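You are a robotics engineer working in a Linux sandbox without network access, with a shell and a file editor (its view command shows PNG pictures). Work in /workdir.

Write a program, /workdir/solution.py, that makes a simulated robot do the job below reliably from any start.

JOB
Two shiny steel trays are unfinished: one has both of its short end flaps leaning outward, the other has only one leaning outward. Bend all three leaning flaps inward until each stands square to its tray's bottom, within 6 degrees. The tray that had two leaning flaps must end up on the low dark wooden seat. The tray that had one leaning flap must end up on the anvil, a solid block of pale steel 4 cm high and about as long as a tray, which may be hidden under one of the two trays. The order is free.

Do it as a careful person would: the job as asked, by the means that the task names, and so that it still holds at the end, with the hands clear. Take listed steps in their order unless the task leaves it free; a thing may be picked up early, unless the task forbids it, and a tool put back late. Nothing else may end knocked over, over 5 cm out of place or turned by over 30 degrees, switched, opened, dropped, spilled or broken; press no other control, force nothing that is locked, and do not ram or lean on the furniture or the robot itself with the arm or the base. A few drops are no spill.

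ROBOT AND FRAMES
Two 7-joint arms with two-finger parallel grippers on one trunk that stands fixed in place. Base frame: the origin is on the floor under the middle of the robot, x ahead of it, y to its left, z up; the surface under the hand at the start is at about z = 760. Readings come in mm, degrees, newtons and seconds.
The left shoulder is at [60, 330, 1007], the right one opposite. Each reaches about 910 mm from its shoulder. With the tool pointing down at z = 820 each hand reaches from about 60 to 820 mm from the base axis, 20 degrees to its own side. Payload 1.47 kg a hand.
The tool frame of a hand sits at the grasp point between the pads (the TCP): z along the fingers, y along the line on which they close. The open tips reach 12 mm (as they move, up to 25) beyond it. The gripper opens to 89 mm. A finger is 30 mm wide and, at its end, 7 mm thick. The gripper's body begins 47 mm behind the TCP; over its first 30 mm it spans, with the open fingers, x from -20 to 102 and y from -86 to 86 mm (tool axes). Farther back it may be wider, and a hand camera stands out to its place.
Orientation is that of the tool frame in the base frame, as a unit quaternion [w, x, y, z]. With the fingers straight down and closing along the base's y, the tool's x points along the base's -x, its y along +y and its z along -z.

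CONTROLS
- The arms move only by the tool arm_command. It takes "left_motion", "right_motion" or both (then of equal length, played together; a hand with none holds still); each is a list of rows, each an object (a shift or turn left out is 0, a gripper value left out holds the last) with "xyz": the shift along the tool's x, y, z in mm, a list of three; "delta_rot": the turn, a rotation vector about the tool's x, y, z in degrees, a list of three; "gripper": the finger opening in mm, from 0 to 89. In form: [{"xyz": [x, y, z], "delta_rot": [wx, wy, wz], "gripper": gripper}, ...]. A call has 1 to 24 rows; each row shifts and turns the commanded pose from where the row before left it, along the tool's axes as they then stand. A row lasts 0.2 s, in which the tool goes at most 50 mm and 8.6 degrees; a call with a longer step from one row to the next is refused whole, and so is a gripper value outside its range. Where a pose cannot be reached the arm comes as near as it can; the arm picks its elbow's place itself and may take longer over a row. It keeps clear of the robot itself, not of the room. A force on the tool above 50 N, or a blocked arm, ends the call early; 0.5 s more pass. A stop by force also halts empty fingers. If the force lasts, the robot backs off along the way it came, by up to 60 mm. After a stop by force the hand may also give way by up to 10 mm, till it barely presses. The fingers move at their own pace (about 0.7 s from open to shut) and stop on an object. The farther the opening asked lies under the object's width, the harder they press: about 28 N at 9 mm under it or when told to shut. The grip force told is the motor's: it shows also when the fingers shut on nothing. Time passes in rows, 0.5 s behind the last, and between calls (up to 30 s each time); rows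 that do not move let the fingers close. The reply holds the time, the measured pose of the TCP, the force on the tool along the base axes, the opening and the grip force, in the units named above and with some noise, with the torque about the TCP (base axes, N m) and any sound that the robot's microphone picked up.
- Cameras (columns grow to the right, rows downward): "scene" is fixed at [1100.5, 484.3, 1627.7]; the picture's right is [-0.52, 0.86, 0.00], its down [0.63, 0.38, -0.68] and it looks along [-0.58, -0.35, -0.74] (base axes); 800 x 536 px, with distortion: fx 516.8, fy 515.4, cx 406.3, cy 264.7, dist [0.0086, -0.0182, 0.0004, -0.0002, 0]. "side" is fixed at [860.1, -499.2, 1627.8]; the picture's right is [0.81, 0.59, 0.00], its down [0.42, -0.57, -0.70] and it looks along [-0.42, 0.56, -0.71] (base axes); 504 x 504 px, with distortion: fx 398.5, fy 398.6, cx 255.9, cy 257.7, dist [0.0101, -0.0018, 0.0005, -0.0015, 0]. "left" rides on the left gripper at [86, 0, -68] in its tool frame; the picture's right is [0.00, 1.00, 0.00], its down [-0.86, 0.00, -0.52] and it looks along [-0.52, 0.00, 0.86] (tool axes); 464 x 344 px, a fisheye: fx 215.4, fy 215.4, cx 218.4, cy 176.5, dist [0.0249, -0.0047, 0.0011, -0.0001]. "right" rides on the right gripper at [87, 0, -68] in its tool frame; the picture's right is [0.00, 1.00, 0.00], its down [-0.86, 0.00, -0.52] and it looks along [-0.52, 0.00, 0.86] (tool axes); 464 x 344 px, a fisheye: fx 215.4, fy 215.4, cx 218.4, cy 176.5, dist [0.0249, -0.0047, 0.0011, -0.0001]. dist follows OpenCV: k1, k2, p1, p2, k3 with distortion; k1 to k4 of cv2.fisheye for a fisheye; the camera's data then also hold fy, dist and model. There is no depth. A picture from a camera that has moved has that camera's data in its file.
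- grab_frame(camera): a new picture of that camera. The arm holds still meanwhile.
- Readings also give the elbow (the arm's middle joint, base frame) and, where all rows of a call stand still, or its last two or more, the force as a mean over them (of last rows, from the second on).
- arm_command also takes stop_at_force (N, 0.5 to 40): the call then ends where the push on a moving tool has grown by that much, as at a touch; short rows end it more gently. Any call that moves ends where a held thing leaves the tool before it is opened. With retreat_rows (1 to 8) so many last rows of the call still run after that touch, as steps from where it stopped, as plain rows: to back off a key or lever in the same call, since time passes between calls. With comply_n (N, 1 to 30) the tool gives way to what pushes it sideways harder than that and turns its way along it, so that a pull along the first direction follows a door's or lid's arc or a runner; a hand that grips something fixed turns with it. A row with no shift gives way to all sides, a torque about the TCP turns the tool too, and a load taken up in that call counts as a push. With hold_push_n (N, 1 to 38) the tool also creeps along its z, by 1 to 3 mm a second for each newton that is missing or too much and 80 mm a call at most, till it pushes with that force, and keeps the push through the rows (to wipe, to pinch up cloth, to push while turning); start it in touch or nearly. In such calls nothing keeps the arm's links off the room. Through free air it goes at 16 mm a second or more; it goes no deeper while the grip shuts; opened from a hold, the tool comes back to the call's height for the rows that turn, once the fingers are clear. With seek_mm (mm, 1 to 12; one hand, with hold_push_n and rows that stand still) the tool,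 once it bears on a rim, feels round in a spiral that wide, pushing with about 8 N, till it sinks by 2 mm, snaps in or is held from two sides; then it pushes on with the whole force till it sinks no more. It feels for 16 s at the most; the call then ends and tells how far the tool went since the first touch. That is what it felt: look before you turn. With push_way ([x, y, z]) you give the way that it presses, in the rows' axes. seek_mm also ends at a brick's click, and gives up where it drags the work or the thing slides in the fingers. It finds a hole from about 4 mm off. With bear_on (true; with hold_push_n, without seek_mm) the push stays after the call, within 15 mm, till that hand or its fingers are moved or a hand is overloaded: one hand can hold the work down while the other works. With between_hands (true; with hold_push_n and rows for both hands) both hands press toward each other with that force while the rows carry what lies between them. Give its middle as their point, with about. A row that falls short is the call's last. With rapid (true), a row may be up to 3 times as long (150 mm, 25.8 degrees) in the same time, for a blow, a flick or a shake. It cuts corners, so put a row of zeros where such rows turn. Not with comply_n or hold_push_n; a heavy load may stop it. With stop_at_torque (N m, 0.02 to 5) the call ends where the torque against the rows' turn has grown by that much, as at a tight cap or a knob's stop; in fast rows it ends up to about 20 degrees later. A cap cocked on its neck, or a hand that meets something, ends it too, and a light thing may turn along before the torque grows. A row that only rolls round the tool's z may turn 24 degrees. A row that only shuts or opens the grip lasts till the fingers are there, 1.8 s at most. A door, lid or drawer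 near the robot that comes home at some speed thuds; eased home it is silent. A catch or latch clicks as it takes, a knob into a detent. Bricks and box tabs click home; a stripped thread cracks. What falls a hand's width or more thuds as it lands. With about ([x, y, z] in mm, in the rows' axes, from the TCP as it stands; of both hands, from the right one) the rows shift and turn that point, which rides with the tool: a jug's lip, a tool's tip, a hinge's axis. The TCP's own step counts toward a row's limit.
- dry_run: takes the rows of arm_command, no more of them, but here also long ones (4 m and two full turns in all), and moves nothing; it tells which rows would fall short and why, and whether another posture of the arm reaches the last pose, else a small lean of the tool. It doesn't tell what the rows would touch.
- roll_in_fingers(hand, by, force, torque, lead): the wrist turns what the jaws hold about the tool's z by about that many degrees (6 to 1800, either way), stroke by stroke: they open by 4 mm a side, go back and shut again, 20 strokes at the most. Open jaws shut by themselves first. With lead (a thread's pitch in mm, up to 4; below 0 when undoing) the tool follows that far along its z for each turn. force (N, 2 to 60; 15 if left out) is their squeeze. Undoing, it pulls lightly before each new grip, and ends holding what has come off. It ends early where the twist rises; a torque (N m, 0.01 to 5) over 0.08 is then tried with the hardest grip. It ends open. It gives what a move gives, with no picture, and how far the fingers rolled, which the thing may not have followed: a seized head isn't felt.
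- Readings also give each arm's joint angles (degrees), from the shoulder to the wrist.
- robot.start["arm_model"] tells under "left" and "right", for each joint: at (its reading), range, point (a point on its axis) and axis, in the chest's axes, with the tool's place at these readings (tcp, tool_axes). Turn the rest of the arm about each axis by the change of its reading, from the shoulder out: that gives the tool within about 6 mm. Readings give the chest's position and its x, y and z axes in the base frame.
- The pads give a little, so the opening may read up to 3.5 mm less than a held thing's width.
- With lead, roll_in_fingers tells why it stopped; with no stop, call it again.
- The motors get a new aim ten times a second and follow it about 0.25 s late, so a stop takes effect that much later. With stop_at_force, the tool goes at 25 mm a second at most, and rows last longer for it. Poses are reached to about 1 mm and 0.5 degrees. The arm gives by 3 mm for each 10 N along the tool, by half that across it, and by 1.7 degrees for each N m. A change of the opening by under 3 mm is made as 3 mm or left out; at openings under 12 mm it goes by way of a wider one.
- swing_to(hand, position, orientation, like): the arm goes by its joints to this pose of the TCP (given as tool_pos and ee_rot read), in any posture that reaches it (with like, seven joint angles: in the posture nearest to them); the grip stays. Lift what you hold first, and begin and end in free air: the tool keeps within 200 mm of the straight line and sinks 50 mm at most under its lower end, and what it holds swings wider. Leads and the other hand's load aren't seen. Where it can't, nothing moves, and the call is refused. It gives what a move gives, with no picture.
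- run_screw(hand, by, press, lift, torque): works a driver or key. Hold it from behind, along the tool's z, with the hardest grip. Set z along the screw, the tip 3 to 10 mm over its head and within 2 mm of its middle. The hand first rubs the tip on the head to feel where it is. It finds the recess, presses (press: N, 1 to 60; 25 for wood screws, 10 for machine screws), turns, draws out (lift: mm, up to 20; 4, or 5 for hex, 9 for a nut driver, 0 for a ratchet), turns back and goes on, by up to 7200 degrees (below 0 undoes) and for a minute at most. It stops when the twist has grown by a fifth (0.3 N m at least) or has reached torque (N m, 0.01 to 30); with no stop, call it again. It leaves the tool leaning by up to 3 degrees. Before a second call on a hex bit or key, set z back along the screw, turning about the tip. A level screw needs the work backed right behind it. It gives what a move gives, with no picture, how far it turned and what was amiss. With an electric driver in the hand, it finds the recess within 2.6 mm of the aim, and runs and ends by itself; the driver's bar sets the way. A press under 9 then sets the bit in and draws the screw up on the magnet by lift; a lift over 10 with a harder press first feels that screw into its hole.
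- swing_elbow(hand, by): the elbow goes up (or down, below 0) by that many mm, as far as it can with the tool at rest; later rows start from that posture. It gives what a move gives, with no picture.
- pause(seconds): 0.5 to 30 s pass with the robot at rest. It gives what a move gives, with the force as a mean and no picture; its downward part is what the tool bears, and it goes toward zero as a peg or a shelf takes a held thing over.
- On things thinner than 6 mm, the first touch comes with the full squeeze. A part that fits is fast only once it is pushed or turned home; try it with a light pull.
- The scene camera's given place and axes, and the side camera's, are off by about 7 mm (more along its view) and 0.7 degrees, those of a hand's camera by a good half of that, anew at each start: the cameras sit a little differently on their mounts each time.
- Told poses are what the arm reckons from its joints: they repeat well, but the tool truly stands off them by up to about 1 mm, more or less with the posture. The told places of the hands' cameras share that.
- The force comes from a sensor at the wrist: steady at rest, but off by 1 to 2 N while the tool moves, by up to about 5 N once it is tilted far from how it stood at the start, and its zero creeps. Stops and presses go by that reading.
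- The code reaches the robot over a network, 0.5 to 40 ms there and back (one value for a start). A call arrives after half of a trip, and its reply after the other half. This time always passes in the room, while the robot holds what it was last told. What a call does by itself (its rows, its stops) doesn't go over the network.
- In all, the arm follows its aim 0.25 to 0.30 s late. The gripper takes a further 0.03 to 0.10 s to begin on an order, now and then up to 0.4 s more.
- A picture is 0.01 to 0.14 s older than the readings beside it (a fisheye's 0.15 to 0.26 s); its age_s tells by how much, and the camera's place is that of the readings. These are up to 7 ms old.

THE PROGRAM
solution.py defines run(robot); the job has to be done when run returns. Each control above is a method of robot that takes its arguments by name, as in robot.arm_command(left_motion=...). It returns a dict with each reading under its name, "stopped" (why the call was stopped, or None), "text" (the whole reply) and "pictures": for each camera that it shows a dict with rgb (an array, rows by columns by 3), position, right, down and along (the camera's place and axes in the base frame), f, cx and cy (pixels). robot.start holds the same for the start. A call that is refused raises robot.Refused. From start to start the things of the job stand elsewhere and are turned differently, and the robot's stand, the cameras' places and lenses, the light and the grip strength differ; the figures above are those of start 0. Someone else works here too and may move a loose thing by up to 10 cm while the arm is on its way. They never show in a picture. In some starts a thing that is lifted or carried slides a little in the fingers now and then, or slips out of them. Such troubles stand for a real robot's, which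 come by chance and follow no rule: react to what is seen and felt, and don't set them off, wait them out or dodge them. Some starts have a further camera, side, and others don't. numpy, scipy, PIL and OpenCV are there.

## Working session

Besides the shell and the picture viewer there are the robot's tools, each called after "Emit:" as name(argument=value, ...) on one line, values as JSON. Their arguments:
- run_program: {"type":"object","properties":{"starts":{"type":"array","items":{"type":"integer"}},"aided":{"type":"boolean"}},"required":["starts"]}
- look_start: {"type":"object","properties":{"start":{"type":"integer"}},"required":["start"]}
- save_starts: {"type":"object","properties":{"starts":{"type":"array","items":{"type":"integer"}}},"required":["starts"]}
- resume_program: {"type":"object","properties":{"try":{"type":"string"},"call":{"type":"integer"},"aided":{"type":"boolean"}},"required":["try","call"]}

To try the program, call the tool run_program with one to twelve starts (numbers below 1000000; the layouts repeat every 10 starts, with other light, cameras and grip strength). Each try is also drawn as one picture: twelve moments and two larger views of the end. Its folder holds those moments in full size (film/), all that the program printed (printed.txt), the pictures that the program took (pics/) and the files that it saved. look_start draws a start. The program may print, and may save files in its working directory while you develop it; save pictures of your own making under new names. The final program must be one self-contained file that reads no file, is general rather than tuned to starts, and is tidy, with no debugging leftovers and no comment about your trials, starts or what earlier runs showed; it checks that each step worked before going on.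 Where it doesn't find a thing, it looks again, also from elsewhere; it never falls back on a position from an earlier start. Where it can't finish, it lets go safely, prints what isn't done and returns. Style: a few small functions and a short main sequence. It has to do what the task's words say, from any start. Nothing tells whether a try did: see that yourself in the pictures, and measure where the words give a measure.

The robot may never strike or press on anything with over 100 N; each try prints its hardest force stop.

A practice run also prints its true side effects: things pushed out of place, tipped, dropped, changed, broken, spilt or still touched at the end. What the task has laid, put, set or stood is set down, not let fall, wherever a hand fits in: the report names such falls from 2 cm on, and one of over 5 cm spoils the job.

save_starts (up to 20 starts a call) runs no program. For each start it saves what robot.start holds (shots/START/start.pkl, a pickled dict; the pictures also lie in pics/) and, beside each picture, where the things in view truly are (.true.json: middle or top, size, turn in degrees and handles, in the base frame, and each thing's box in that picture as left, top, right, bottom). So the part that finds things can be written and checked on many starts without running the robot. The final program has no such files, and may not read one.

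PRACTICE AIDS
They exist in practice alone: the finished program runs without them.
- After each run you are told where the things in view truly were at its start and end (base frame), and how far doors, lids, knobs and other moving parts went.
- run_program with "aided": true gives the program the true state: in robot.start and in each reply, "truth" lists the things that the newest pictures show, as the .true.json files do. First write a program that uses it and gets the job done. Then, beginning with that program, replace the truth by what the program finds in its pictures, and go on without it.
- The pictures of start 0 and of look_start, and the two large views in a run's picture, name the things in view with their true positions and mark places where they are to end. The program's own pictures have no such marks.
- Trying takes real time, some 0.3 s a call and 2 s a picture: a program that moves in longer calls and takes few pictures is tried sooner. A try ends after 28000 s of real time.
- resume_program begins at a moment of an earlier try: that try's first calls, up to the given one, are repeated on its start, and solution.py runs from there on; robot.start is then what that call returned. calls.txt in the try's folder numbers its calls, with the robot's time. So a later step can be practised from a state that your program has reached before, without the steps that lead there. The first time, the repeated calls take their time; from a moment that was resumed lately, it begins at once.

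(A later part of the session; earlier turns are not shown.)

```bash
cd /workdir && ls -la . dev runs | head -100 && cat dev/p_head.py
```

```text
.:
total 44
drwxr-xr-x  7 agent agent 4096 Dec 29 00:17 .
drwxr-xr-x 22 root  root  4096 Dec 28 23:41 ..
drwxr-xr-x  2 agent agent 4096 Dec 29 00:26 dev
drwxr-xr-x  2 agent agent 4096 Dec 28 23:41 pics
drwxr-xr-x 17 agent agent 4096 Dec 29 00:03 runs
drwxr-xr-x 22 agent agent 4096 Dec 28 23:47 shots
-rw-r--r--  1 agent agent 7755 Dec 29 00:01 solution.py
drwxr-xr-x  3 agent agent 4096 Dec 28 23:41 start0
-rw-r--r--  1 agent agent  820 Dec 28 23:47 summ.py

dev:
total 68
drwxr-xr-x 2 agent agent  4096 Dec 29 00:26 .
drwxr-xr-x 7 agent agent  4096 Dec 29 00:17 ..
-rw-r--r-- 1 agent agent  1765 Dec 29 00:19 data.py
-rw-r--r-- 1 agent agent  1015 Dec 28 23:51 e1.py
-rw-r--r-- 1 agent agent  3806 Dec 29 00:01 e2.py
-rw-r--r-- 1 agent agent  1230 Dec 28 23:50 kin.py
-rw-r--r-- 1 agent agent  2930 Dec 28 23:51 lib0.py
-rw-r--r-- 1 agent agent  3949 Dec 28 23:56 lib1.py
-rw-r--r-- 1 agent agent   594 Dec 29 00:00 mont.py
-rw-r--r-- 1 agent agent  2891 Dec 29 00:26 p_head.py
-rw-r--r-- 1 agent agent 11641 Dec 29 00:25 p_vis.py
-rw-r--r-- 1 agent agent   796 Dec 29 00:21 t1.py
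-rw-r--r-- 1 agent agent  1197 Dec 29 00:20 t2.py
-rw-r--r-- 1 agent agent  1063 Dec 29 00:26 t3.py
-rw-r--r-- 1 agent agent   775 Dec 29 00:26 t4.py

runs:
total 68
drwxr-xr-x 17 agent agent 4096 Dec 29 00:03 .
drwxr-xr-x  7 agent agent 4096 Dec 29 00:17 ..
drwxr-xr-x  4 agent agent 4096 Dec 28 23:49 002_start2
drwxr-xr-x  4 agent agent 4096 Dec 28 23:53 003_start2
drwxr-xr-x  4 agent agent 4096 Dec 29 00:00 004_start8
drwxr-xr-x  4 agent agent 4096 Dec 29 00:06 005_start0
drwxr-xr-x  4 agent agent 4096 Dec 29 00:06 005_start1
drwxr-xr-x  4 agent agent 4096 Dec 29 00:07 005_start10
drwxr-xr-x  4 agent agent 4096 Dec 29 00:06 005_start11
drwxr-xr-x  4 agent agent 4096 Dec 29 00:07 005_start12
drwxr-xr-x  4 agent agent 4096 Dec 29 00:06 005_start2
drwxr-xr-x  4 agent agent 4096 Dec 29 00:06 005_start3
drwxr-xr-x  4 agent agent 4096 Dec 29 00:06 005_start4
drwxr-xr-x  4 agent agent 4096 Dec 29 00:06 005_start5
drwxr-xr-x  4 agent agent 4096 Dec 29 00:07 005_start6
drwxr-xr-x  4 agent agent 4096 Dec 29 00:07 005_start7
drwxr-xr-x  4 agent agent 4096 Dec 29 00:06 005_start9
"""Square the leaning end flaps of two steel trays and stand each tray in its place.

The hand cameras find trays, seat and anvil by colour and outline. Both hands squeeze a tray
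from its ends to bend the flaps; one hand carries it by a long wall. Units: mm, degrees, N.
"""
from dataclasses import dataclass, replace
from itertools import product

import cv2
import numpy as np
from scipy.spatial.transform import Rotation

UP = np.array([0.0, 0.0, 1.0])
BENCH_Z, ANVIL_Z, SEAT_Z = 760.0, 800.0, 818.0
SIZE = {"tray": (180.0, 110.0), "anvil": (172.0, 96.0), "seat": (270.0, 132.0)}
WALL = 47.0                                   # height of a tray's walls and flaps
PLANK = 20.0                                  # thickness of the seat's top
LEANING, SQUARE = 62.0, 90.0                  # flap angles
WORK_AREA = (230.0, 980.0, -450.0, 560.0)     # x from, x to, y from, y to


# ---------------------------------------------------------------- geometry

def way(angle):
    return np.array([np.cos(np.radians(angle)), np.sin(np.radians(angle)), 0.0])


def bearing(vector):
    return np.degrees(np.arctan2(vector[1], vector[0]))


def wrap(angle, period=360.0):
    return (angle + period / 2) % period - period / 2


def turn(axis, angle):
    return Rotation.from_rotvec(np.asarray(axis, float) * angle, degrees=True).as_matrix()


def axes(yaw, pitch=0.0, roll=0.0):
    return Rotation.from_euler("ZYX", [yaw, pitch, roll], degrees=True).as_matrix()


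def apart(a, b):
    """Level distance between two points."""
    return np.hypot(a[0] - b[0], a[1] - b[1])


@dataclass
class Thing:
    """A tray (middle of its bottom), or the seat or the anvil (middle of its top)."""
    kind: str
    at: np.ndarray
    yaw: float
    tilt: tuple = (0.0, 0.0)
    flaps: tuple = (SQUARE, SQUARE)           # at the +x and the -x end
    support: float = 0.0                      # share of its outline that a picture confirmed

    @property
    def frame(self):
        return axes(self.yaw, *self.tilt)

    @property
    def leaning(self):
        return sum(angle < (LEANING + SQUARE) / 2 for angle in self.flaps)

    def faces(self):
        """Corners of its faces, wound so that the normals point out of the coloured side."""
        x, y = np.array(SIZE[self.kind]) / 2
        base = np.array([[x, -y, 0], [x, y, 0], [-x, y, 0], [-x, -y, 0]])
        faces = [base]
        if self.kind != "anvil":
            height = WALL if self.kind == "tray" else -PLANK
            for i, angle in enumerate(np.radians([self.flaps[0], 90, self.flaps[1], 90])):
                rise = height * (way(90 * i) * np.cos(angle) + UP * np.sin(angle))
                inset = way(90 * i + 90) * (1.5 if i % 2 == 0 else 0)
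                a, b = base[i] + inset, base[(i + 1) % 4] - inset
                faces.append([b, a, a + rise, b + rise])
        return np.array(faces) @ self.frame.T + self.at
```

```bash
cd /workdir && cat dev/p_vis.py
```

```text
# ---------------------------------------------------------------- seeing

def ramp(values, low, high):
    return np.clip((values - low) / (high - low), 0, 1).astype(np.float32)


def sample(image, uv):
    flat = uv.reshape(-1, uv.shape[-2], 2).astype(np.float32)
    return cv2.remap(image, flat, None, cv2.INTER_LINEAR).reshape(uv.shape[:-1])


def along_edges(faces, count):
    """Evenly spaced points on each edge of each face: (faces, 4 * count, 3)."""
    share = ((np.arange(count) + 0.5) / count)[:, None]
    start, end = faces[:, :, None], np.roll(faces, -1, axis=1)[:, :, None]
    return (start + share * (end - start)).reshape(len(faces), -1, 3)


class View:
    """A hand camera's picture, with a map for each kind of thing of how much a pixel is like it."""

    def __init__(self, picture, tool, opening):
        self.camera = picture
        self.position = np.asarray(picture["position"], float)
        self.frame = np.array([picture["right"], picture["down"], picture["along"]], float)
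        rgb = cv2.GaussianBlur(picture["rgb"].astype(np.float32), (0, 0), 0.8) + 4
        self.free = self.unblocked(rgb.shape[:2], tool, opening)
        blue, light = np.log(rgb[..., 2] / rgb[..., 0]), rgb.mean(axis=2)
        bench_blue, bench_light = self.bench_colour(blue, light)
        blue, light = blue - bench_blue, light / bench_light
        self.light = np.log(light)
        self.like = {
            "tray": ramp(blue, 0.06, 0.26) * ramp(light, 0.2, 0.3),
            "anvil": ramp(blue, 0.03, 0.14) * ramp(blue, 0.32, 0.24) * ramp(light, 0.4, 0.55),
            "seat": ramp(light, 0.68, 0.45) * ramp(blue, 0.3, 0.2) * ramp(blue, -0.35, -0.2),
        }

    def project(self, points):
        c = self.camera
        local = (points - self.position) @ self.frame.T
        radius = np.hypot(local[..., 0], local[..., 1]) + 1e-9
        angle = np.arctan2(radius, local[..., 2])
        bent = angle * np.polyval([*c["dist"][::-1], 1], np.minimum(angle, 1.5) ** 2)
        return local[..., :2] * (bent / radius)[..., None] * [c["f"], c["fy"]] + [c["cx"], c["cy"]]

    def fill(self, image, points, value):
        cv2.fillPoly(image, [np.round(points * 16).astype(np.int32)], value, cv2.LINE_AA, 4)

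    def unblocked(self, shape, tool, opening):
        """1 where the picture shows the room, 0 on the lens's rim and on the gripper."""
        c, (position, frame) = self.camera, tool
        free = np.zeros(shape, np.uint8)
        cv2.circle(free, (round(c["cx"]), round(c["cy"])), round(1.06 * c["f"]), 255, -1)
        free[round(c["cy"] + 0.54 * c["f"]):] = 0
        tip = 29 - 10 * (opening / 89) ** 2
        for side in (-1, 1):
            corners = [(x, side * (opening / 2 + y), z) for x in (-20, 20)
                       for y, z in ((-3, tip), (13, tip), (24, -10), (40, -45), (-6, -45))]
            uv = self.project(np.array(corners) @ frame.T + position).astype(np.float32)
            self.fill(free, cv2.convexHull(uv), 0)
        return cv2.erode(free, np.ones((5, 5), np.uint8), borderValue=0).astype(np.float32) / 255

    def bench_colour(self, blue, light):
        """The commonest warm, bright colour in the picture."""
        bright = (self.free > 0) & (light > 90) & (light < 240)
        counts, edges = np.histogram(blue[bright], np.arange(-0.8, 0.3, 0.01))
        counts = np.convolve(counts, np.hanning(9), "same")
        peaks = (counts >= 0.3 * counts.max()) & (counts >= np.roll(counts, -1))
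        tint = edges[np.argmax(peaks)] + 0.005
        bench = bright & (abs(blue - tint) < 0.05)
        return tint, np.percentile(light[bench], 60) if bench.any() else 160.0

    def silhouette(self, thing):
        """Where the thing's colour should show; a tray's outside mirrors the bench instead."""
        faces = thing.faces()
        normals = np.cross(faces[:, 1] - faces[:, 0], faces[:, 2] - faces[:, 1])
        coloured = (np.sum(normals * (self.position - faces[:, 0]), axis=1) > 0) | (thing.kind != "tray")
        share = np.linspace(0, 1, 10, endpoint=False)[:, None]
        image = np.zeros(self.free.shape, np.uint8)
        for i in np.argsort(~coloured):
            border = [a + share * (b - a) for a, b in zip(faces[i], np.roll(faces[i], -1, axis=0))]
            self.fill(image, self.project(np.vstack(border)), 255 * int(coloured[i]))
        return image.astype(np.float32) / 255


def search(views, kind, z, area=WORK_AREA, length=None, count=1, cell=5.0):
    """The best places of a rectangle of this kind's colour at height z: [(score, middle, yaw)]."""
    xs, ys = np.arange(area[0], area[1], cell), np.arange(area[2], area[3], cell)
    grid = np.stack([*np.meshgrid(xs, ys, indexing="ij"), np.full((len(xs), len(ys)), z)], axis=-1)
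    total, weight = 0.0, 1e-2
    for view in views:
        uv = view.project(grid)
        trust = sample(view.free, uv) * (300 / np.linalg.norm(grid - view.position, axis=-1)) ** 3
        total, weight = total + trust * (2 * sample(view.like[kind], uv) - 1), weight + trust
    plan = (total / weight).astype(np.float32)
    half = np.array([length or SIZE[kind][0], SIZE[kind][1]]) / 2
    span = np.arange(-33, 34) * cell
    offsets = np.stack(np.meshgrid(span, span, indexing="ij"), axis=-1)
    yaws, scores = np.arange(0, 180, 5), []
    for yaw in yaws:
        outside = np.max(abs(offsets @ axes(yaw)[:2, :2]) - half, axis=-1)
        inner, ring = outside < 0, (outside >= 0) & (outside < 18)
        border = inner & (outside > -18)
        kernel = (inner / inner.sum() + border / border.sum()) / 4 - ring / ring.sum() / 2
        scores.append(cv2.filter2D(plan, -1, kernel, borderType=cv2.BORDER_CONSTANT))
    best, turned, found = np.max(scores, axis=0), np.argmax(scores, axis=0), []
    for _ in range(count):
        cell_at = np.unravel_index(best.argmax(), best.shape)
        found.append((float(best[cell_at]), grid[cell_at], float(yaws[turned[cell_at]])))
        best[np.linalg.norm(grid - grid[cell_at], axis=-1) < 100] = -1
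    return found


def match_outline(view, thing, reach):
    """Looks across the thing's outline for the colour edge in the picture.

    Gives the indices of the outline's points, and for each its normal, the offset to the edge
    found, how clear that is, and the length of outline it stands for (all in pixels).
    """
    faces = thing.faces()
    points = along_edges(faces, 16).reshape(-1, 3)
    sides = np.repeat((np.roll(faces, -1, axis=1) - faces).reshape(-1, 3), 16, axis=0)
    uv = view.project(points)
    tangent = view.project(points + sides / 16) - uv
    spacing = np.linalg.norm(tangent, axis=1) + 1e-6
    normal = tangent[:, ::-1] * [1, -1] / spacing[:, None]
    expected = view.silhouette(thing)
    drop = sample(expected, uv - 2 * normal) - sample(expected, uv + 2 * normal)
    normal[drop < 0] *= -1
    free = np.minimum(sample(view.free, uv - 3 * normal), sample(view.free, uv + 3 * normal))
    used = np.flatnonzero((abs(drop) > 0.6) & (free > 0.99))
    if len(used) < 12:
        return None
    steps = np.arange(-reach - 1.5, reach + 1.6, 0.25)
    rays = uv[used, None] + steps[:, None] * normal[used, None]
    colour, light, free = (sample(image, rays) for image in (view.like[thing.kind], view.light, view.free))
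    edge = colour[:, :-12] - colour[:, 12:]
    if thing.kind == "tray":                  # from steel to steel only the brightness changes
        edge += 0.25 * colour[:, :-12] * colour[:, 12:] * np.tanh(3 * abs(light[:, :-12] - light[:, 12:]))
    edge = cv2.blur(edge * free[:, :-12] * free[:, 12:], (5, 1))
    pick = np.argmax(edge * (1 - 0.3 * (steps[6:-6] / reach) ** 2), axis=1)
    strength = ramp(edge[np.arange(len(used)), pick], 0.1, 0.5)
    return used, normal[used], steps[6:-6][pick], strength, np.minimum(spacing[used], 16)


def fit(view, guess, slack=(50, 50, 15, 20, 3, 3, 12, 12)):
    """Moves the guess till its outline lies on the picture's edges.

    slack tells how far x, y, z, yaw, the two tilts and the two flaps may differ from the guess.
    """
    def posed(q):
        return replace(guess, at=q[:3], yaw=q[3], tilt=tuple(q[4:6]), flaps=tuple(q[6:]))

    def outline(q):
        return view.project(along_edges(posed(q).faces(), 16).reshape(-1, 3))

    slack = np.array(slack, float)
    if guess.kind != "tray":
        slack[[2, 4, 5, 6, 7]] = 3, 0.01, 0.01, 0.01, 0.01
    first = q = np.array([*guess.at, guess.yaw, *guess.tilt, *guess.flaps], float)
    for reach in (16, 12, 8, 5, 3, 3):
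        match = match_outline(view, posed(q), reach)
        if match is None:
            return replace(guess, support=0.0)
        used, normal, offset, strength, spacing = match
        now = outline(q)
        slopes = np.array([np.sum((outline(q + 0.1 * e) - now)[used] * normal, axis=1) / 0.1
                           for e in np.eye(8)]).T
        step = np.zeros(8)
        for _ in range(6):
            miss = offset - slopes @ step
            weighted = slopes.T * (strength * spacing / 40 / (1 + (3 * miss / reach) ** 2))
            step = np.linalg.solve(weighted @ slopes + np.diag(slack ** -2),
                                   weighted @ offset + (first - q) / slack ** 2)
        step[6:] = np.clip(q[6:] + step[6:], 40, 97) - q[6:]
        q = q + step
    confirmed = np.average(strength * ramp(abs(offset - slopes @ step), 2.5, 1.0), weights=spacing)
    inside = view.silhouette(posed(q)) * view.free
    filled = np.sum(inside * view.like[guess.kind]) / (np.sum(inside) + 1)
    return replace(posed(q), support=float(confirmed * min(1.0, filled / 0.85)))


def crease_contrast(view, tray):
    """How clearly the brightness changes where the tray's bottom should meet its flaps (0 to 1)."""
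    spots = [[(end * 90 + step, y, 0) for step in range(-5, 6)] for end in (1, -1) for y in range(-40, 41, 8)]
    uv = view.project(np.array(spots) @ tray.frame.T + tray.at)
    light = sample(view.light, uv).reshape(2, -1, 11)
    seen = sample(view.free * view.silhouette(tray), uv).min(axis=1).reshape(2, -1, 1)
    bend = np.sum(seen * abs(np.diff(light, 2, axis=2)), axis=(1, 2)) / (seen.sum(axis=(1, 2)) + 1)
    return np.tanh(bend / 0.15).mean()


def merit(view, thing):
    """Ranks rival fits: beside the outline, a tray's creases and the gaps at its corners count."""
    if thing.kind != "tray":
        return thing.support
    inside = cv2.erode(view.silhouette(thing), np.ones((3, 3))) * view.free
    covered_gaps = np.sum(inside * (1 - view.like["tray"])) / (np.sum(inside) + 1)
    return thing.support + K1 * crease_contrast(view, thing) - K2 * covered_gaps
K1,K2=0.1,10


def find_near(view, kind, near, radius=130.0):
    """The thing of this kind that the picture shows best within radius of a point."""
    margin = radius + 160
    area = (near[0] - margin, near[0] + margin, near[1] - margin, near[1] + margin)
    guesses = []
    if kind == "tray":
        for z in (BENCH_Z, ANVIL_Z, SEAT_Z):
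            for score, middle, yaw in search([view], kind, z + WALL, area, length=202, count=2):
                for flaps in product((LEANING, SQUARE), repeat=2):
                    overhang = WALL * np.diff(np.cos(np.radians(flaps)))[0] / 2
                    if score > 0.5:
                        guesses.append(Thing(kind, middle + overhang * way(yaw) - WALL * UP, yaw, flaps=flaps))
    else:
        z = SEAT_Z if kind == "seat" else ANVIL_Z
        guesses = [Thing(kind, middle, yaw) for _, middle, yaw in search([view], kind, z, area, count=2)]
    fits = [fit(view, guess) for guess in guesses if apart(guess.at, near) < radius]
    return max(fits, key=lambda thing: merit(view, thing), default=None)
```

```bash
cd /workdir && cat dev/lib1.py dev/e2.py
```

```text
import numpy as np, time, pickle
from scipy.spatial.transform import Rotation as Rot
np.set_printoptions(precision=1,suppress=True,linewidth=200)
UP=np.array([0,0,1.])
SH={'left':np.array([60,330,1007.]),'right':np.array([60,-330,1007.])}
def way(a): return np.array([np.cos(np.radians(a)),np.sin(np.radians(a)),0])
def hd(v): return np.degrees(np.arctan2(v[1],v[0]))
def wrap(a,p=360): return (a+p/2)%p-p/2
def rot(ax,a): return Rot.from_euler(ax,a,degrees=True).as_matrix()
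def down(h,pitch=0,roll=0): return rot('z',h)@rot('x',180+roll)@rot('y',pitch)
def twist(h,p,R): return wrap(hd(R[:,0])-hd(p-SH[h]))
def stretch(h,p,R):
    w=p-247*R[:,2]-SH[h]; a=w@R[:,2]
    return np.hypot(a,np.sqrt(w@w-a*a)-76)
class B:
    def __init__(s,r): s.r=r; s.last=r.start; s.truth=r.start.get('truth'); s.n=0
    def take(s,x):
        if 'left_ee_rot' in x: s.last=x
        if x.get('truth'): s.truth=x['truth']
        return x
    def pose(s,h):
        w,x,y,z=s.last[h+'_ee_rot'];return np.array(s.last[h+'_tool_pos'],float),Rot.from_quat([x,y,z,w]).as_matrix()
    def go(s,step=30,still=0,deg=8,**kw):
        T={h:kw.pop(h) for h in('left','right') if h in kw}
        n=1;plan={}
        for h,(p1,R1,g) in T.items():
            p,R=s.pose(h); p1=p if p1 is None else np.array(p1,float); R1=R if R1 is None else R1
            dh=twist(h,p1,R1)-twist(h,p,R)+hd(p1-SH[h])-hd(p-SH[h])
            rest=Rot.from_matrix((rot('z',dh)@R).T@R1).as_rotvec(degrees=True)
            n=max(n,np.linalg.norm(p1-p)/step,(abs(dh)+np.linalg.norm(rest))/deg)
            plan[h]=(p,R,p1,dh,rest,g)
        n=int(np.ceil(n)); rows={}
        for h,(p,R,p1,dh,rest,g) in plan.items():
            Rs=[rot('z',dh*i/n)@R@Rot.from_rotvec(rest*i/n,degrees=True).as_matrix() for i in range(n+1)]
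            rows[h]=[dict(xyz=(a.T@(p1-p)/n).tolist(),delta_rot=Rot.from_matrix(a.T@b).as_rotvec(degrees=True).tolist(),**({} if g is None else {'gripper':g})) for a,b in zip(Rs,Rs[1:])]+[{}]*still
        for i in range(0,n+still,24):
            x=s.take(s.r.arm_command(**{h+'_motion':r[i:i+24] for h,r in rows.items()},**kw))
            extra=[l for l in x['text'].split('\n') if not l.startswith(('left_','right_','time','chest')) and 'allow a turn' not in l]
            if extra: print('  NOTE',extra)
            if x['stopped']: print('  STOP',x['stopped']);break
        return x
    def shift(s,step=30,still=0,**kw):
        T={h:kw.pop(h) for h in('left','right') if h in kw}
        return s.go(step,still,**{h:(s.pose(h)[0]+d,None,None) for h,d in T.items()},**kw)
    def grip(s,h,g,still=2): return s.take(s.r.arm_command(**{h+'_motion':[{'gripper':g}]+[{}]*still}))
    def show(s,tag='',hs=('left','right')):
        x=s.last
        print(tag,'t',x['time_s'],*[f"{h[0]} {x[h+'_tool_pos']} F {x[h+'_force']} T {x[h+'_torque']} w {x[h+'_gripper_width']}/{x[h+'_finger_force']}" for h in hs])
    def things(s,name):
        t=s.truth['things'] if isinstance(s.truth,dict) else s.truth
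        return [a for a in t if a['name']==name]
    def tr(s,cam='scene',tag=''):
        x=s.take(s.r.grab_frame(camera=cam))
        if cam!='scene':
            s.n+=1;pickle.dump(dict(pic=x['pictures'][cam],truth=s.truth,last={k:v for k,v in s.last.items() if k not in('pictures','truth','arm_model')},cam=cam,tag=tag),open(f'v{s.n:02d}_{tag}.pkl','wb'))
        print('   ',tag,'flaps',[a['now'] for a in s.things('end flap')],'long',[a['now'] for a in s.things('long flap') if a['now']!=90],[(n[0],a['centre'],a['yaw'],a['tilt']) for n in('half-closed steel tray','unclosed steel tray','low wooden seat') for a in s.things(n)])
    def swing(s,h,p,R):
        sg=1 if h=='right' else -1
        x,y,z,w=Rot.from_matrix(R).as_quat()
        like=[sg*hd(p-SH[h]),0,0,105,0,80,-sg*twist(h,p,R)]
        r=s.take(s.r.swing_to(hand=h,position=list(map(float,p)),orientation=[w,x,y,z],like=like))
        print('swing',h,r[h+'_joint angles'],r['time_s'],r['stopped'])
A,Bn,S='half-closed steel tray','unclosed steel tray','low wooden seat'
PARK={'left':(np.array([600,330,1120.]),down(80)),'right':(np.array([480,-130,1120.]),down(0))}
import builtins
_f=open('log.txt','w')
def print(*a): builtins.print(*a,file=_f,flush=True)
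def get(b,n):
    t=b.things(n)[0]; return np.array(t['centre']),t['yaw']
def squeeze(b,c,yaw,hz=35):
    h=wrap(yaw-90,180)+90;u=way(h)
    b.go(left=(c+u*140+UP*130,down(h),55),right=(c-u*140+UP*130,down(h+180),55))
    b.tr('left','presq');b.tr('right','presq')
    b.go(left=(c+u*140+UP*hz,down(h),55),right=(c-u*140+UP*hz,down(h+180),55),still=2);b.show('down')
    e=np.array([140-110.]*2)
    for i in range(7):
        x=b.shift(step=4,still=3,left=-u*e[0],right=u*e[1])
        d=np.array([(b.pose('left')[0]-c)@u,-(b.pose('right')[0]-c)@u]);f=np.array([u@x['left_force'],-(u@x['right_force'])])
        print('  sq',d,d.sum(),f,x['left_force'][2],x['right_force'][2])
        if x['stopped'] or f.max()>42 or d.sum()<209.5:break
        e=np.minimum(d-104.5,7)
    b.tr()
    b.shift(step=8,left=u*25,right=-u*25);b.shift(left=UP*100,right=UP*100)
def lookat(b,h,c,yaw,tag,height=230):
    az=hd(c-SH[h]); hh=az+wrap(yaw+90-az,180)
    for pitch in range(0,50,5):
        ax=np.cross(way(az),UP); R=Rot.from_rotvec(ax*pitch,degrees=True).as_matrix()@down(hh)
        v=R@np.array([-.22,0,.975]); p=c-v*height-R@np.array([86,0,-68])
        if stretch(h,p,R)<625:break
    b.go(**{h:(p,R,89)});b.tr(h,tag)
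def move(b,h,name,goal,gyaw):
    c,yaw=get(b,name)
    lookat(b,h,c+UP*47,yaw,'look')
    c,yaw=get(b,name)
    best=None
    for side in(0,180):
      for flip in(0,180):
        for fin in(0,180):
          for pitch in(0,-8,8,-16,16):
            p0=c+way(yaw+90+side)*55+UP*30;R0=down(yaw+flip,pitch)
            p1=goal+way(gyaw+fin+90+side)*55+UP*30;R1=down(gyaw+fin+flip,pitch)
            t0,t1=twist(h,p0,R0),twist(h,p1,R1)
            turn=t1-t0+hd(p1-SH[h])-hd(p0-SH[h])
            cost=abs(turn)*.1+abs(pitch)*.5+max(0,stretch(h,p1+UP*30,R1)-620)+max(0,abs(t0)-110)+max(0,abs(t1)-110)+.05*p0[0]
            if best is None or cost<best[0]:best=(cost,p0,R0,p1,R1,pitch,turn,stretch(h,p1+UP*30,R1))
    _,p0,R0,p1,R1,*r=best;print('plan',p0,p1,r)
    b.go(**{h:(p0+UP*110,R0,45)});b.tr(h,'hover')
    c2,y2=get(b,name)
    if np.linalg.norm(c2-c)>3: print('MOVED',c,c2);return move(b,h,name,goal,gyaw)
    b.go(**{h:(p0,R0,45)},still=3);b.show('at',[h]);b.tr(h,'at')
    b.grip(h,0,3);b.show('shut',[h])
    z=max(p0[2],p1[2])+30
    x=b.go(step=15,still=3,**{h:(np.r_[p0[:2],z],R0,None)});b.show('lifted',[h]);b.tr(h,'held')
    if not x['stopped']:
        x=b.go(step=25,deg=6,still=3,**{h:(np.r_[p1[:2],z],R1,None)});b.show('carried',[h]);b.tr(h,'held')
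    if x['stopped']:
        b.grip(h,45);b.shift(**{h:UP*90});b.tr();return move(b,h,name,goal,gyaw)
    b.go(step=4,stop_at_force=4,**{h:(p1-UP*10,R1,None)});b.show('set',[h]);b.tr()
    b.grip(h,45);b.shift(**{h:UP*90});b.tr(h,'left')
    lookat(b,h,goal+UP*47,gyaw,'placed')
def run(robot):
    b=B(robot)
    b.tr()
    for h in('right','left'):b.swing(h,*PARK[h])
    b.tr('left','survey');b.tr('right','survey');b.tr()
    an,ay=get(b,A);s,sy=get(b,S)
    lookat(b,'left',s+UP*29,sy,'seat',280)
    b.go(right=(np.array([400,-300,1080.]),down(0),None));lookat(b,'left',an+UP*47,ay,'look')
    b.go(left=(*PARK['left'],None))
    an,ay=get(b,A)
    squeeze(b,*get(b,A))
    b.go(right=(np.array([400,-300,1080.]),down(0),89));b.tr();s,sy=get(b,S)
    move(b,'left',A,s+UP*29,sy)
    b.go(left=(*PARK['left'],89));lookat(b,'right',an,ay,'anvil');b.tr()
    move(b,'right',Bn,an,ay)
    b.go(right=(np.array([400,-300,1080.]),down(0),89))
    squeeze(b,an,ay)
    b.go(right=(np.array([400,-300,1080.]),down(0),89))
    lookat(b,'left',an+UP*47,ay,'final')
```

```bash
cd /workdir && cat dev/data.py dev/t1.py dev/t2.py dev/t3.py dev/mont.py
```

```text
import pickle,glob,numpy as np,cv2,time,sys
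exec(open('/workdir/dev/p_head.py').read()+open('/workdir/dev/p_vis.py').read())
np.set_printoptions(precision=1,suppress=True,linewidth=200)
from mont import sheet
def tool(last,h):
    w,x,y,z=last[h+'_ee_rot'];return np.array(last[h+'_tool_pos'],float),Rotation.from_quat([x,y,z,w]).as_matrix()
def load(f):
    v=pickle.load(open(f,'rb'));h=v['cam']
    V=View(v['pic'],tool(v['last'],h),v['last'][h+'_gripper_width']);V.rgb=v['pic']['rgb']
    t=v.get('truth');t=t['things'] if isinstance(t,dict) else t
    return V,t
def true(t,name):
    for a in t:
        if a['name']==name:
            c=np.array(a.get('centre',a.get('top')))
            if 'seat' in name:return Thing('seat',c+UP*29,a['yaw'])
            if 'anvil' in name:return Thing('anvil',c,a['yaw'])
            fl=[]
            for s in(1,-1):
                m=[e['now'] for e in t if e['name']=='end flap' and np.linalg.norm(np.array(e['pivot'])-c-s*90*way(a['yaw']))<8]
                fl.append(m[0] if m else 90)
            return Thing('tray',c,a['yaw'],flaps=tuple(fl))
def draw(V,things,txt=''):
    im=V.rgb[:,:,::-1].copy();im[V.free<.5]=im[V.free<.5]//2+np.array([60,0,60],np.uint8)
    for th in things:
        if th is None:continue
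        for p in V.project(along_edges(th.faces(),16).reshape(-1,3)):
            if abs(p).max()<2000:cv2.circle(im,(round(p[0]),round(p[1])),0,(0,0,255),-1)
    cv2.putText(im,txt,(3,14),0,.5,(0,255,255),1);return im
def err(th,T):
    if th is None:return None
    fl=th.flaps if abs(wrap(th.yaw-T.yaw))<90 else th.flaps[::-1]
    return np.r_[th.at-T.at,wrap(th.yaw-T.yaw,180),th.tilt,np.array(fl)-T.flaps,th.support*100]
NA,NB,NS='half-closed steel tray','unclosed steel tray','low wooden seat'
from data import *
cases={'v03':NS,'v04':NA,'v07':NA,'v08':NA,'v13':NA,'v14':'anvil block','v15':NB,'v16':NB,'v21':NB,'v24':NB}
bad=[]
for k,n in cases.items():
    E=[];t0=time.time()
    for f in sorted(glob.glob(f'/workdir/runs/005_start*/{k}*.pkl')):
        V,t=load(f);T=true(t,n)
        if T is None:continue
        th=fit(V,replace(T,at=T.at+[4,-4,0],yaw=T.yaw+2)) if k in('v08','v16') else find_near(V,T.kind,T.at+[20,-20,0],60)
        e=err(th,T)
        if e is None or abs(e[:3]).max()>12 or abs(e[3:8]).max()>4.5 or e[8]<70: print('  ',f[18:],e);bad.append(draw(V,[th],f[18:]))
        if e is not None:E.append(e)
    E=np.array(E);print(k,n[:8],'mean',E.mean(0),'sd',E.std(0),'minsup',E[:,8].min().round(),'t',round((time.time()-t0)/12,2))
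if bad:sheet(bad[:12],4,'/tmp/h.png')
from data import *
ims=[]
for d in sorted(glob.glob('/workdir/runs/005_start*')):
    s=int(d.split('start')[1]);st=pickle.load(open(f'/workdir/shots/{s}/start.pkl','rb'))
    V1,t1=load(d+'/v01_survey.pkl');V2,t2=load(d+'/v02_survey.pkl');t=t1+t2
    for views in([V1,V2],[V1,V2]+[View(st['pictures'][h],tool(st,h),89) for h in('left','right')]):
        t0=time.time();out=[]
        c=sorted([x for z in(BENCH_Z,ANVIL_Z) for x in search(views,'tray',z+WALL,length=202,count=3)],key=lambda x:-x[0])
        for sc,m,y in c:
            n=[k for k,nm in(('A',NA),('B',NB)) if apart(true(t,nm).at,m)<45]
            out.append(f"{n[0] if n else '?'}{int(m[2])}:{sc:.2f}"+(f"({apart(true(t,NA if n[0]=='A' else NB).at,m):.0f})" if n else ''))
        ss=search(views,'seat',SEAT_Z,count=2);T=true(t,NS)
        print(s,' '.join(out),'| seat',f"{ss[0][0]:.2f} {ss[1][0]:.2f} {apart(ss[0][1],T.at):.0f} {wrap(ss[0][2]-T.yaw,180):.0f}",f'{time.time()-t0:.1f}s')
    if s in(0,4,6,7):ims+=[draw(V1,[]),draw(V2,[])]
for k in('v03','v08','v10','v11'):
    V,t=load(glob.glob(f'/workdir/runs/005_start6/{k}*')[0]);ims.append(draw(V,[true(t,NS if k in('v03','v11') else NA)]))
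sheet(ims,4,'/tmp/h.png',.9)
import data
from data import *
R=[]
for k,n in {'v04':NA,'v07':NA,'v13':NA,'v15':NB,'v21':NB,'v24':NB}.items():
    for f in sorted(glob.glob(f'/workdir/runs/005_start*/{k}*.pkl')):
        V,t=load(f);T=true(t,n);rows=[]
        for dz in(-40,0,18):
          for fl in product((62,90),repeat=2):
            for dx in(-22,-11,0,11,22):
                th=fit(V,replace(T,at=T.at+dx*way(T.yaw)+dz*UP,flaps=fl));e=err(th,T)
                ins=cv2.erode(V.silhouette(th),np.ones((3,3)))*V.free;cov=np.sum(ins*V.like['tray'])+1
                rows.append((abs(e[6:8]).max()<12 and abs(e[2])<18,th.support,crease_contrast(V,th),np.sum(ins*(V.like['tray']<.4))/cov,np.log(cov)))
        R.append((k,np.array(rows,float)))
pickle.dump(R,open('/tmp/R.pkl','wb'))
for w in([1,0,0,0],[1,0,0,.5],[1,0,-5,.5],[1,0,-10,.5],[1,0,-20,.5],[1,0,-10,.7],[1,.1,-10,.5],[1,.2,-10,.5]):
    m={}
    for k,r in R:
        s=r[:,1:]@w;m.setdefault(k,[]).append(s[r[:,0]>0].max()-s[r[:,0]==0].max())
    print(w,{k:(round(100*min(v)),round(100*np.median(v))) for k,v in m.items()})
import sys,pickle,cv2,numpy as np,glob
def sheet(ims,cols,out,scale=1):
    ims=list(ims)
    while len(ims)%cols: ims.append(ims[0]*0)
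    m=np.vstack([np.hstack(ims[i:i+cols]) for i in range(0,len(ims),cols)])
    cv2.imwrite(out,cv2.resize(m,None,fx=scale,fy=scale,interpolation=cv2.INTER_AREA if scale<1 else cv2.INTER_CUBIC))
if __name__=='__main__':
    ims=[]
    for f in sys.argv[2:]:
        im=pickle.load(open(f,'rb'))['pic']['rgb'][:,:,::-1].copy()
        cv2.putText(im,f.split('/')[-1][:-4],(3,14),0,.5,(0,255,255),1);ims.append(im)
    sheet(ims,int(sys.argv[1]),'/tmp/h.png')
```

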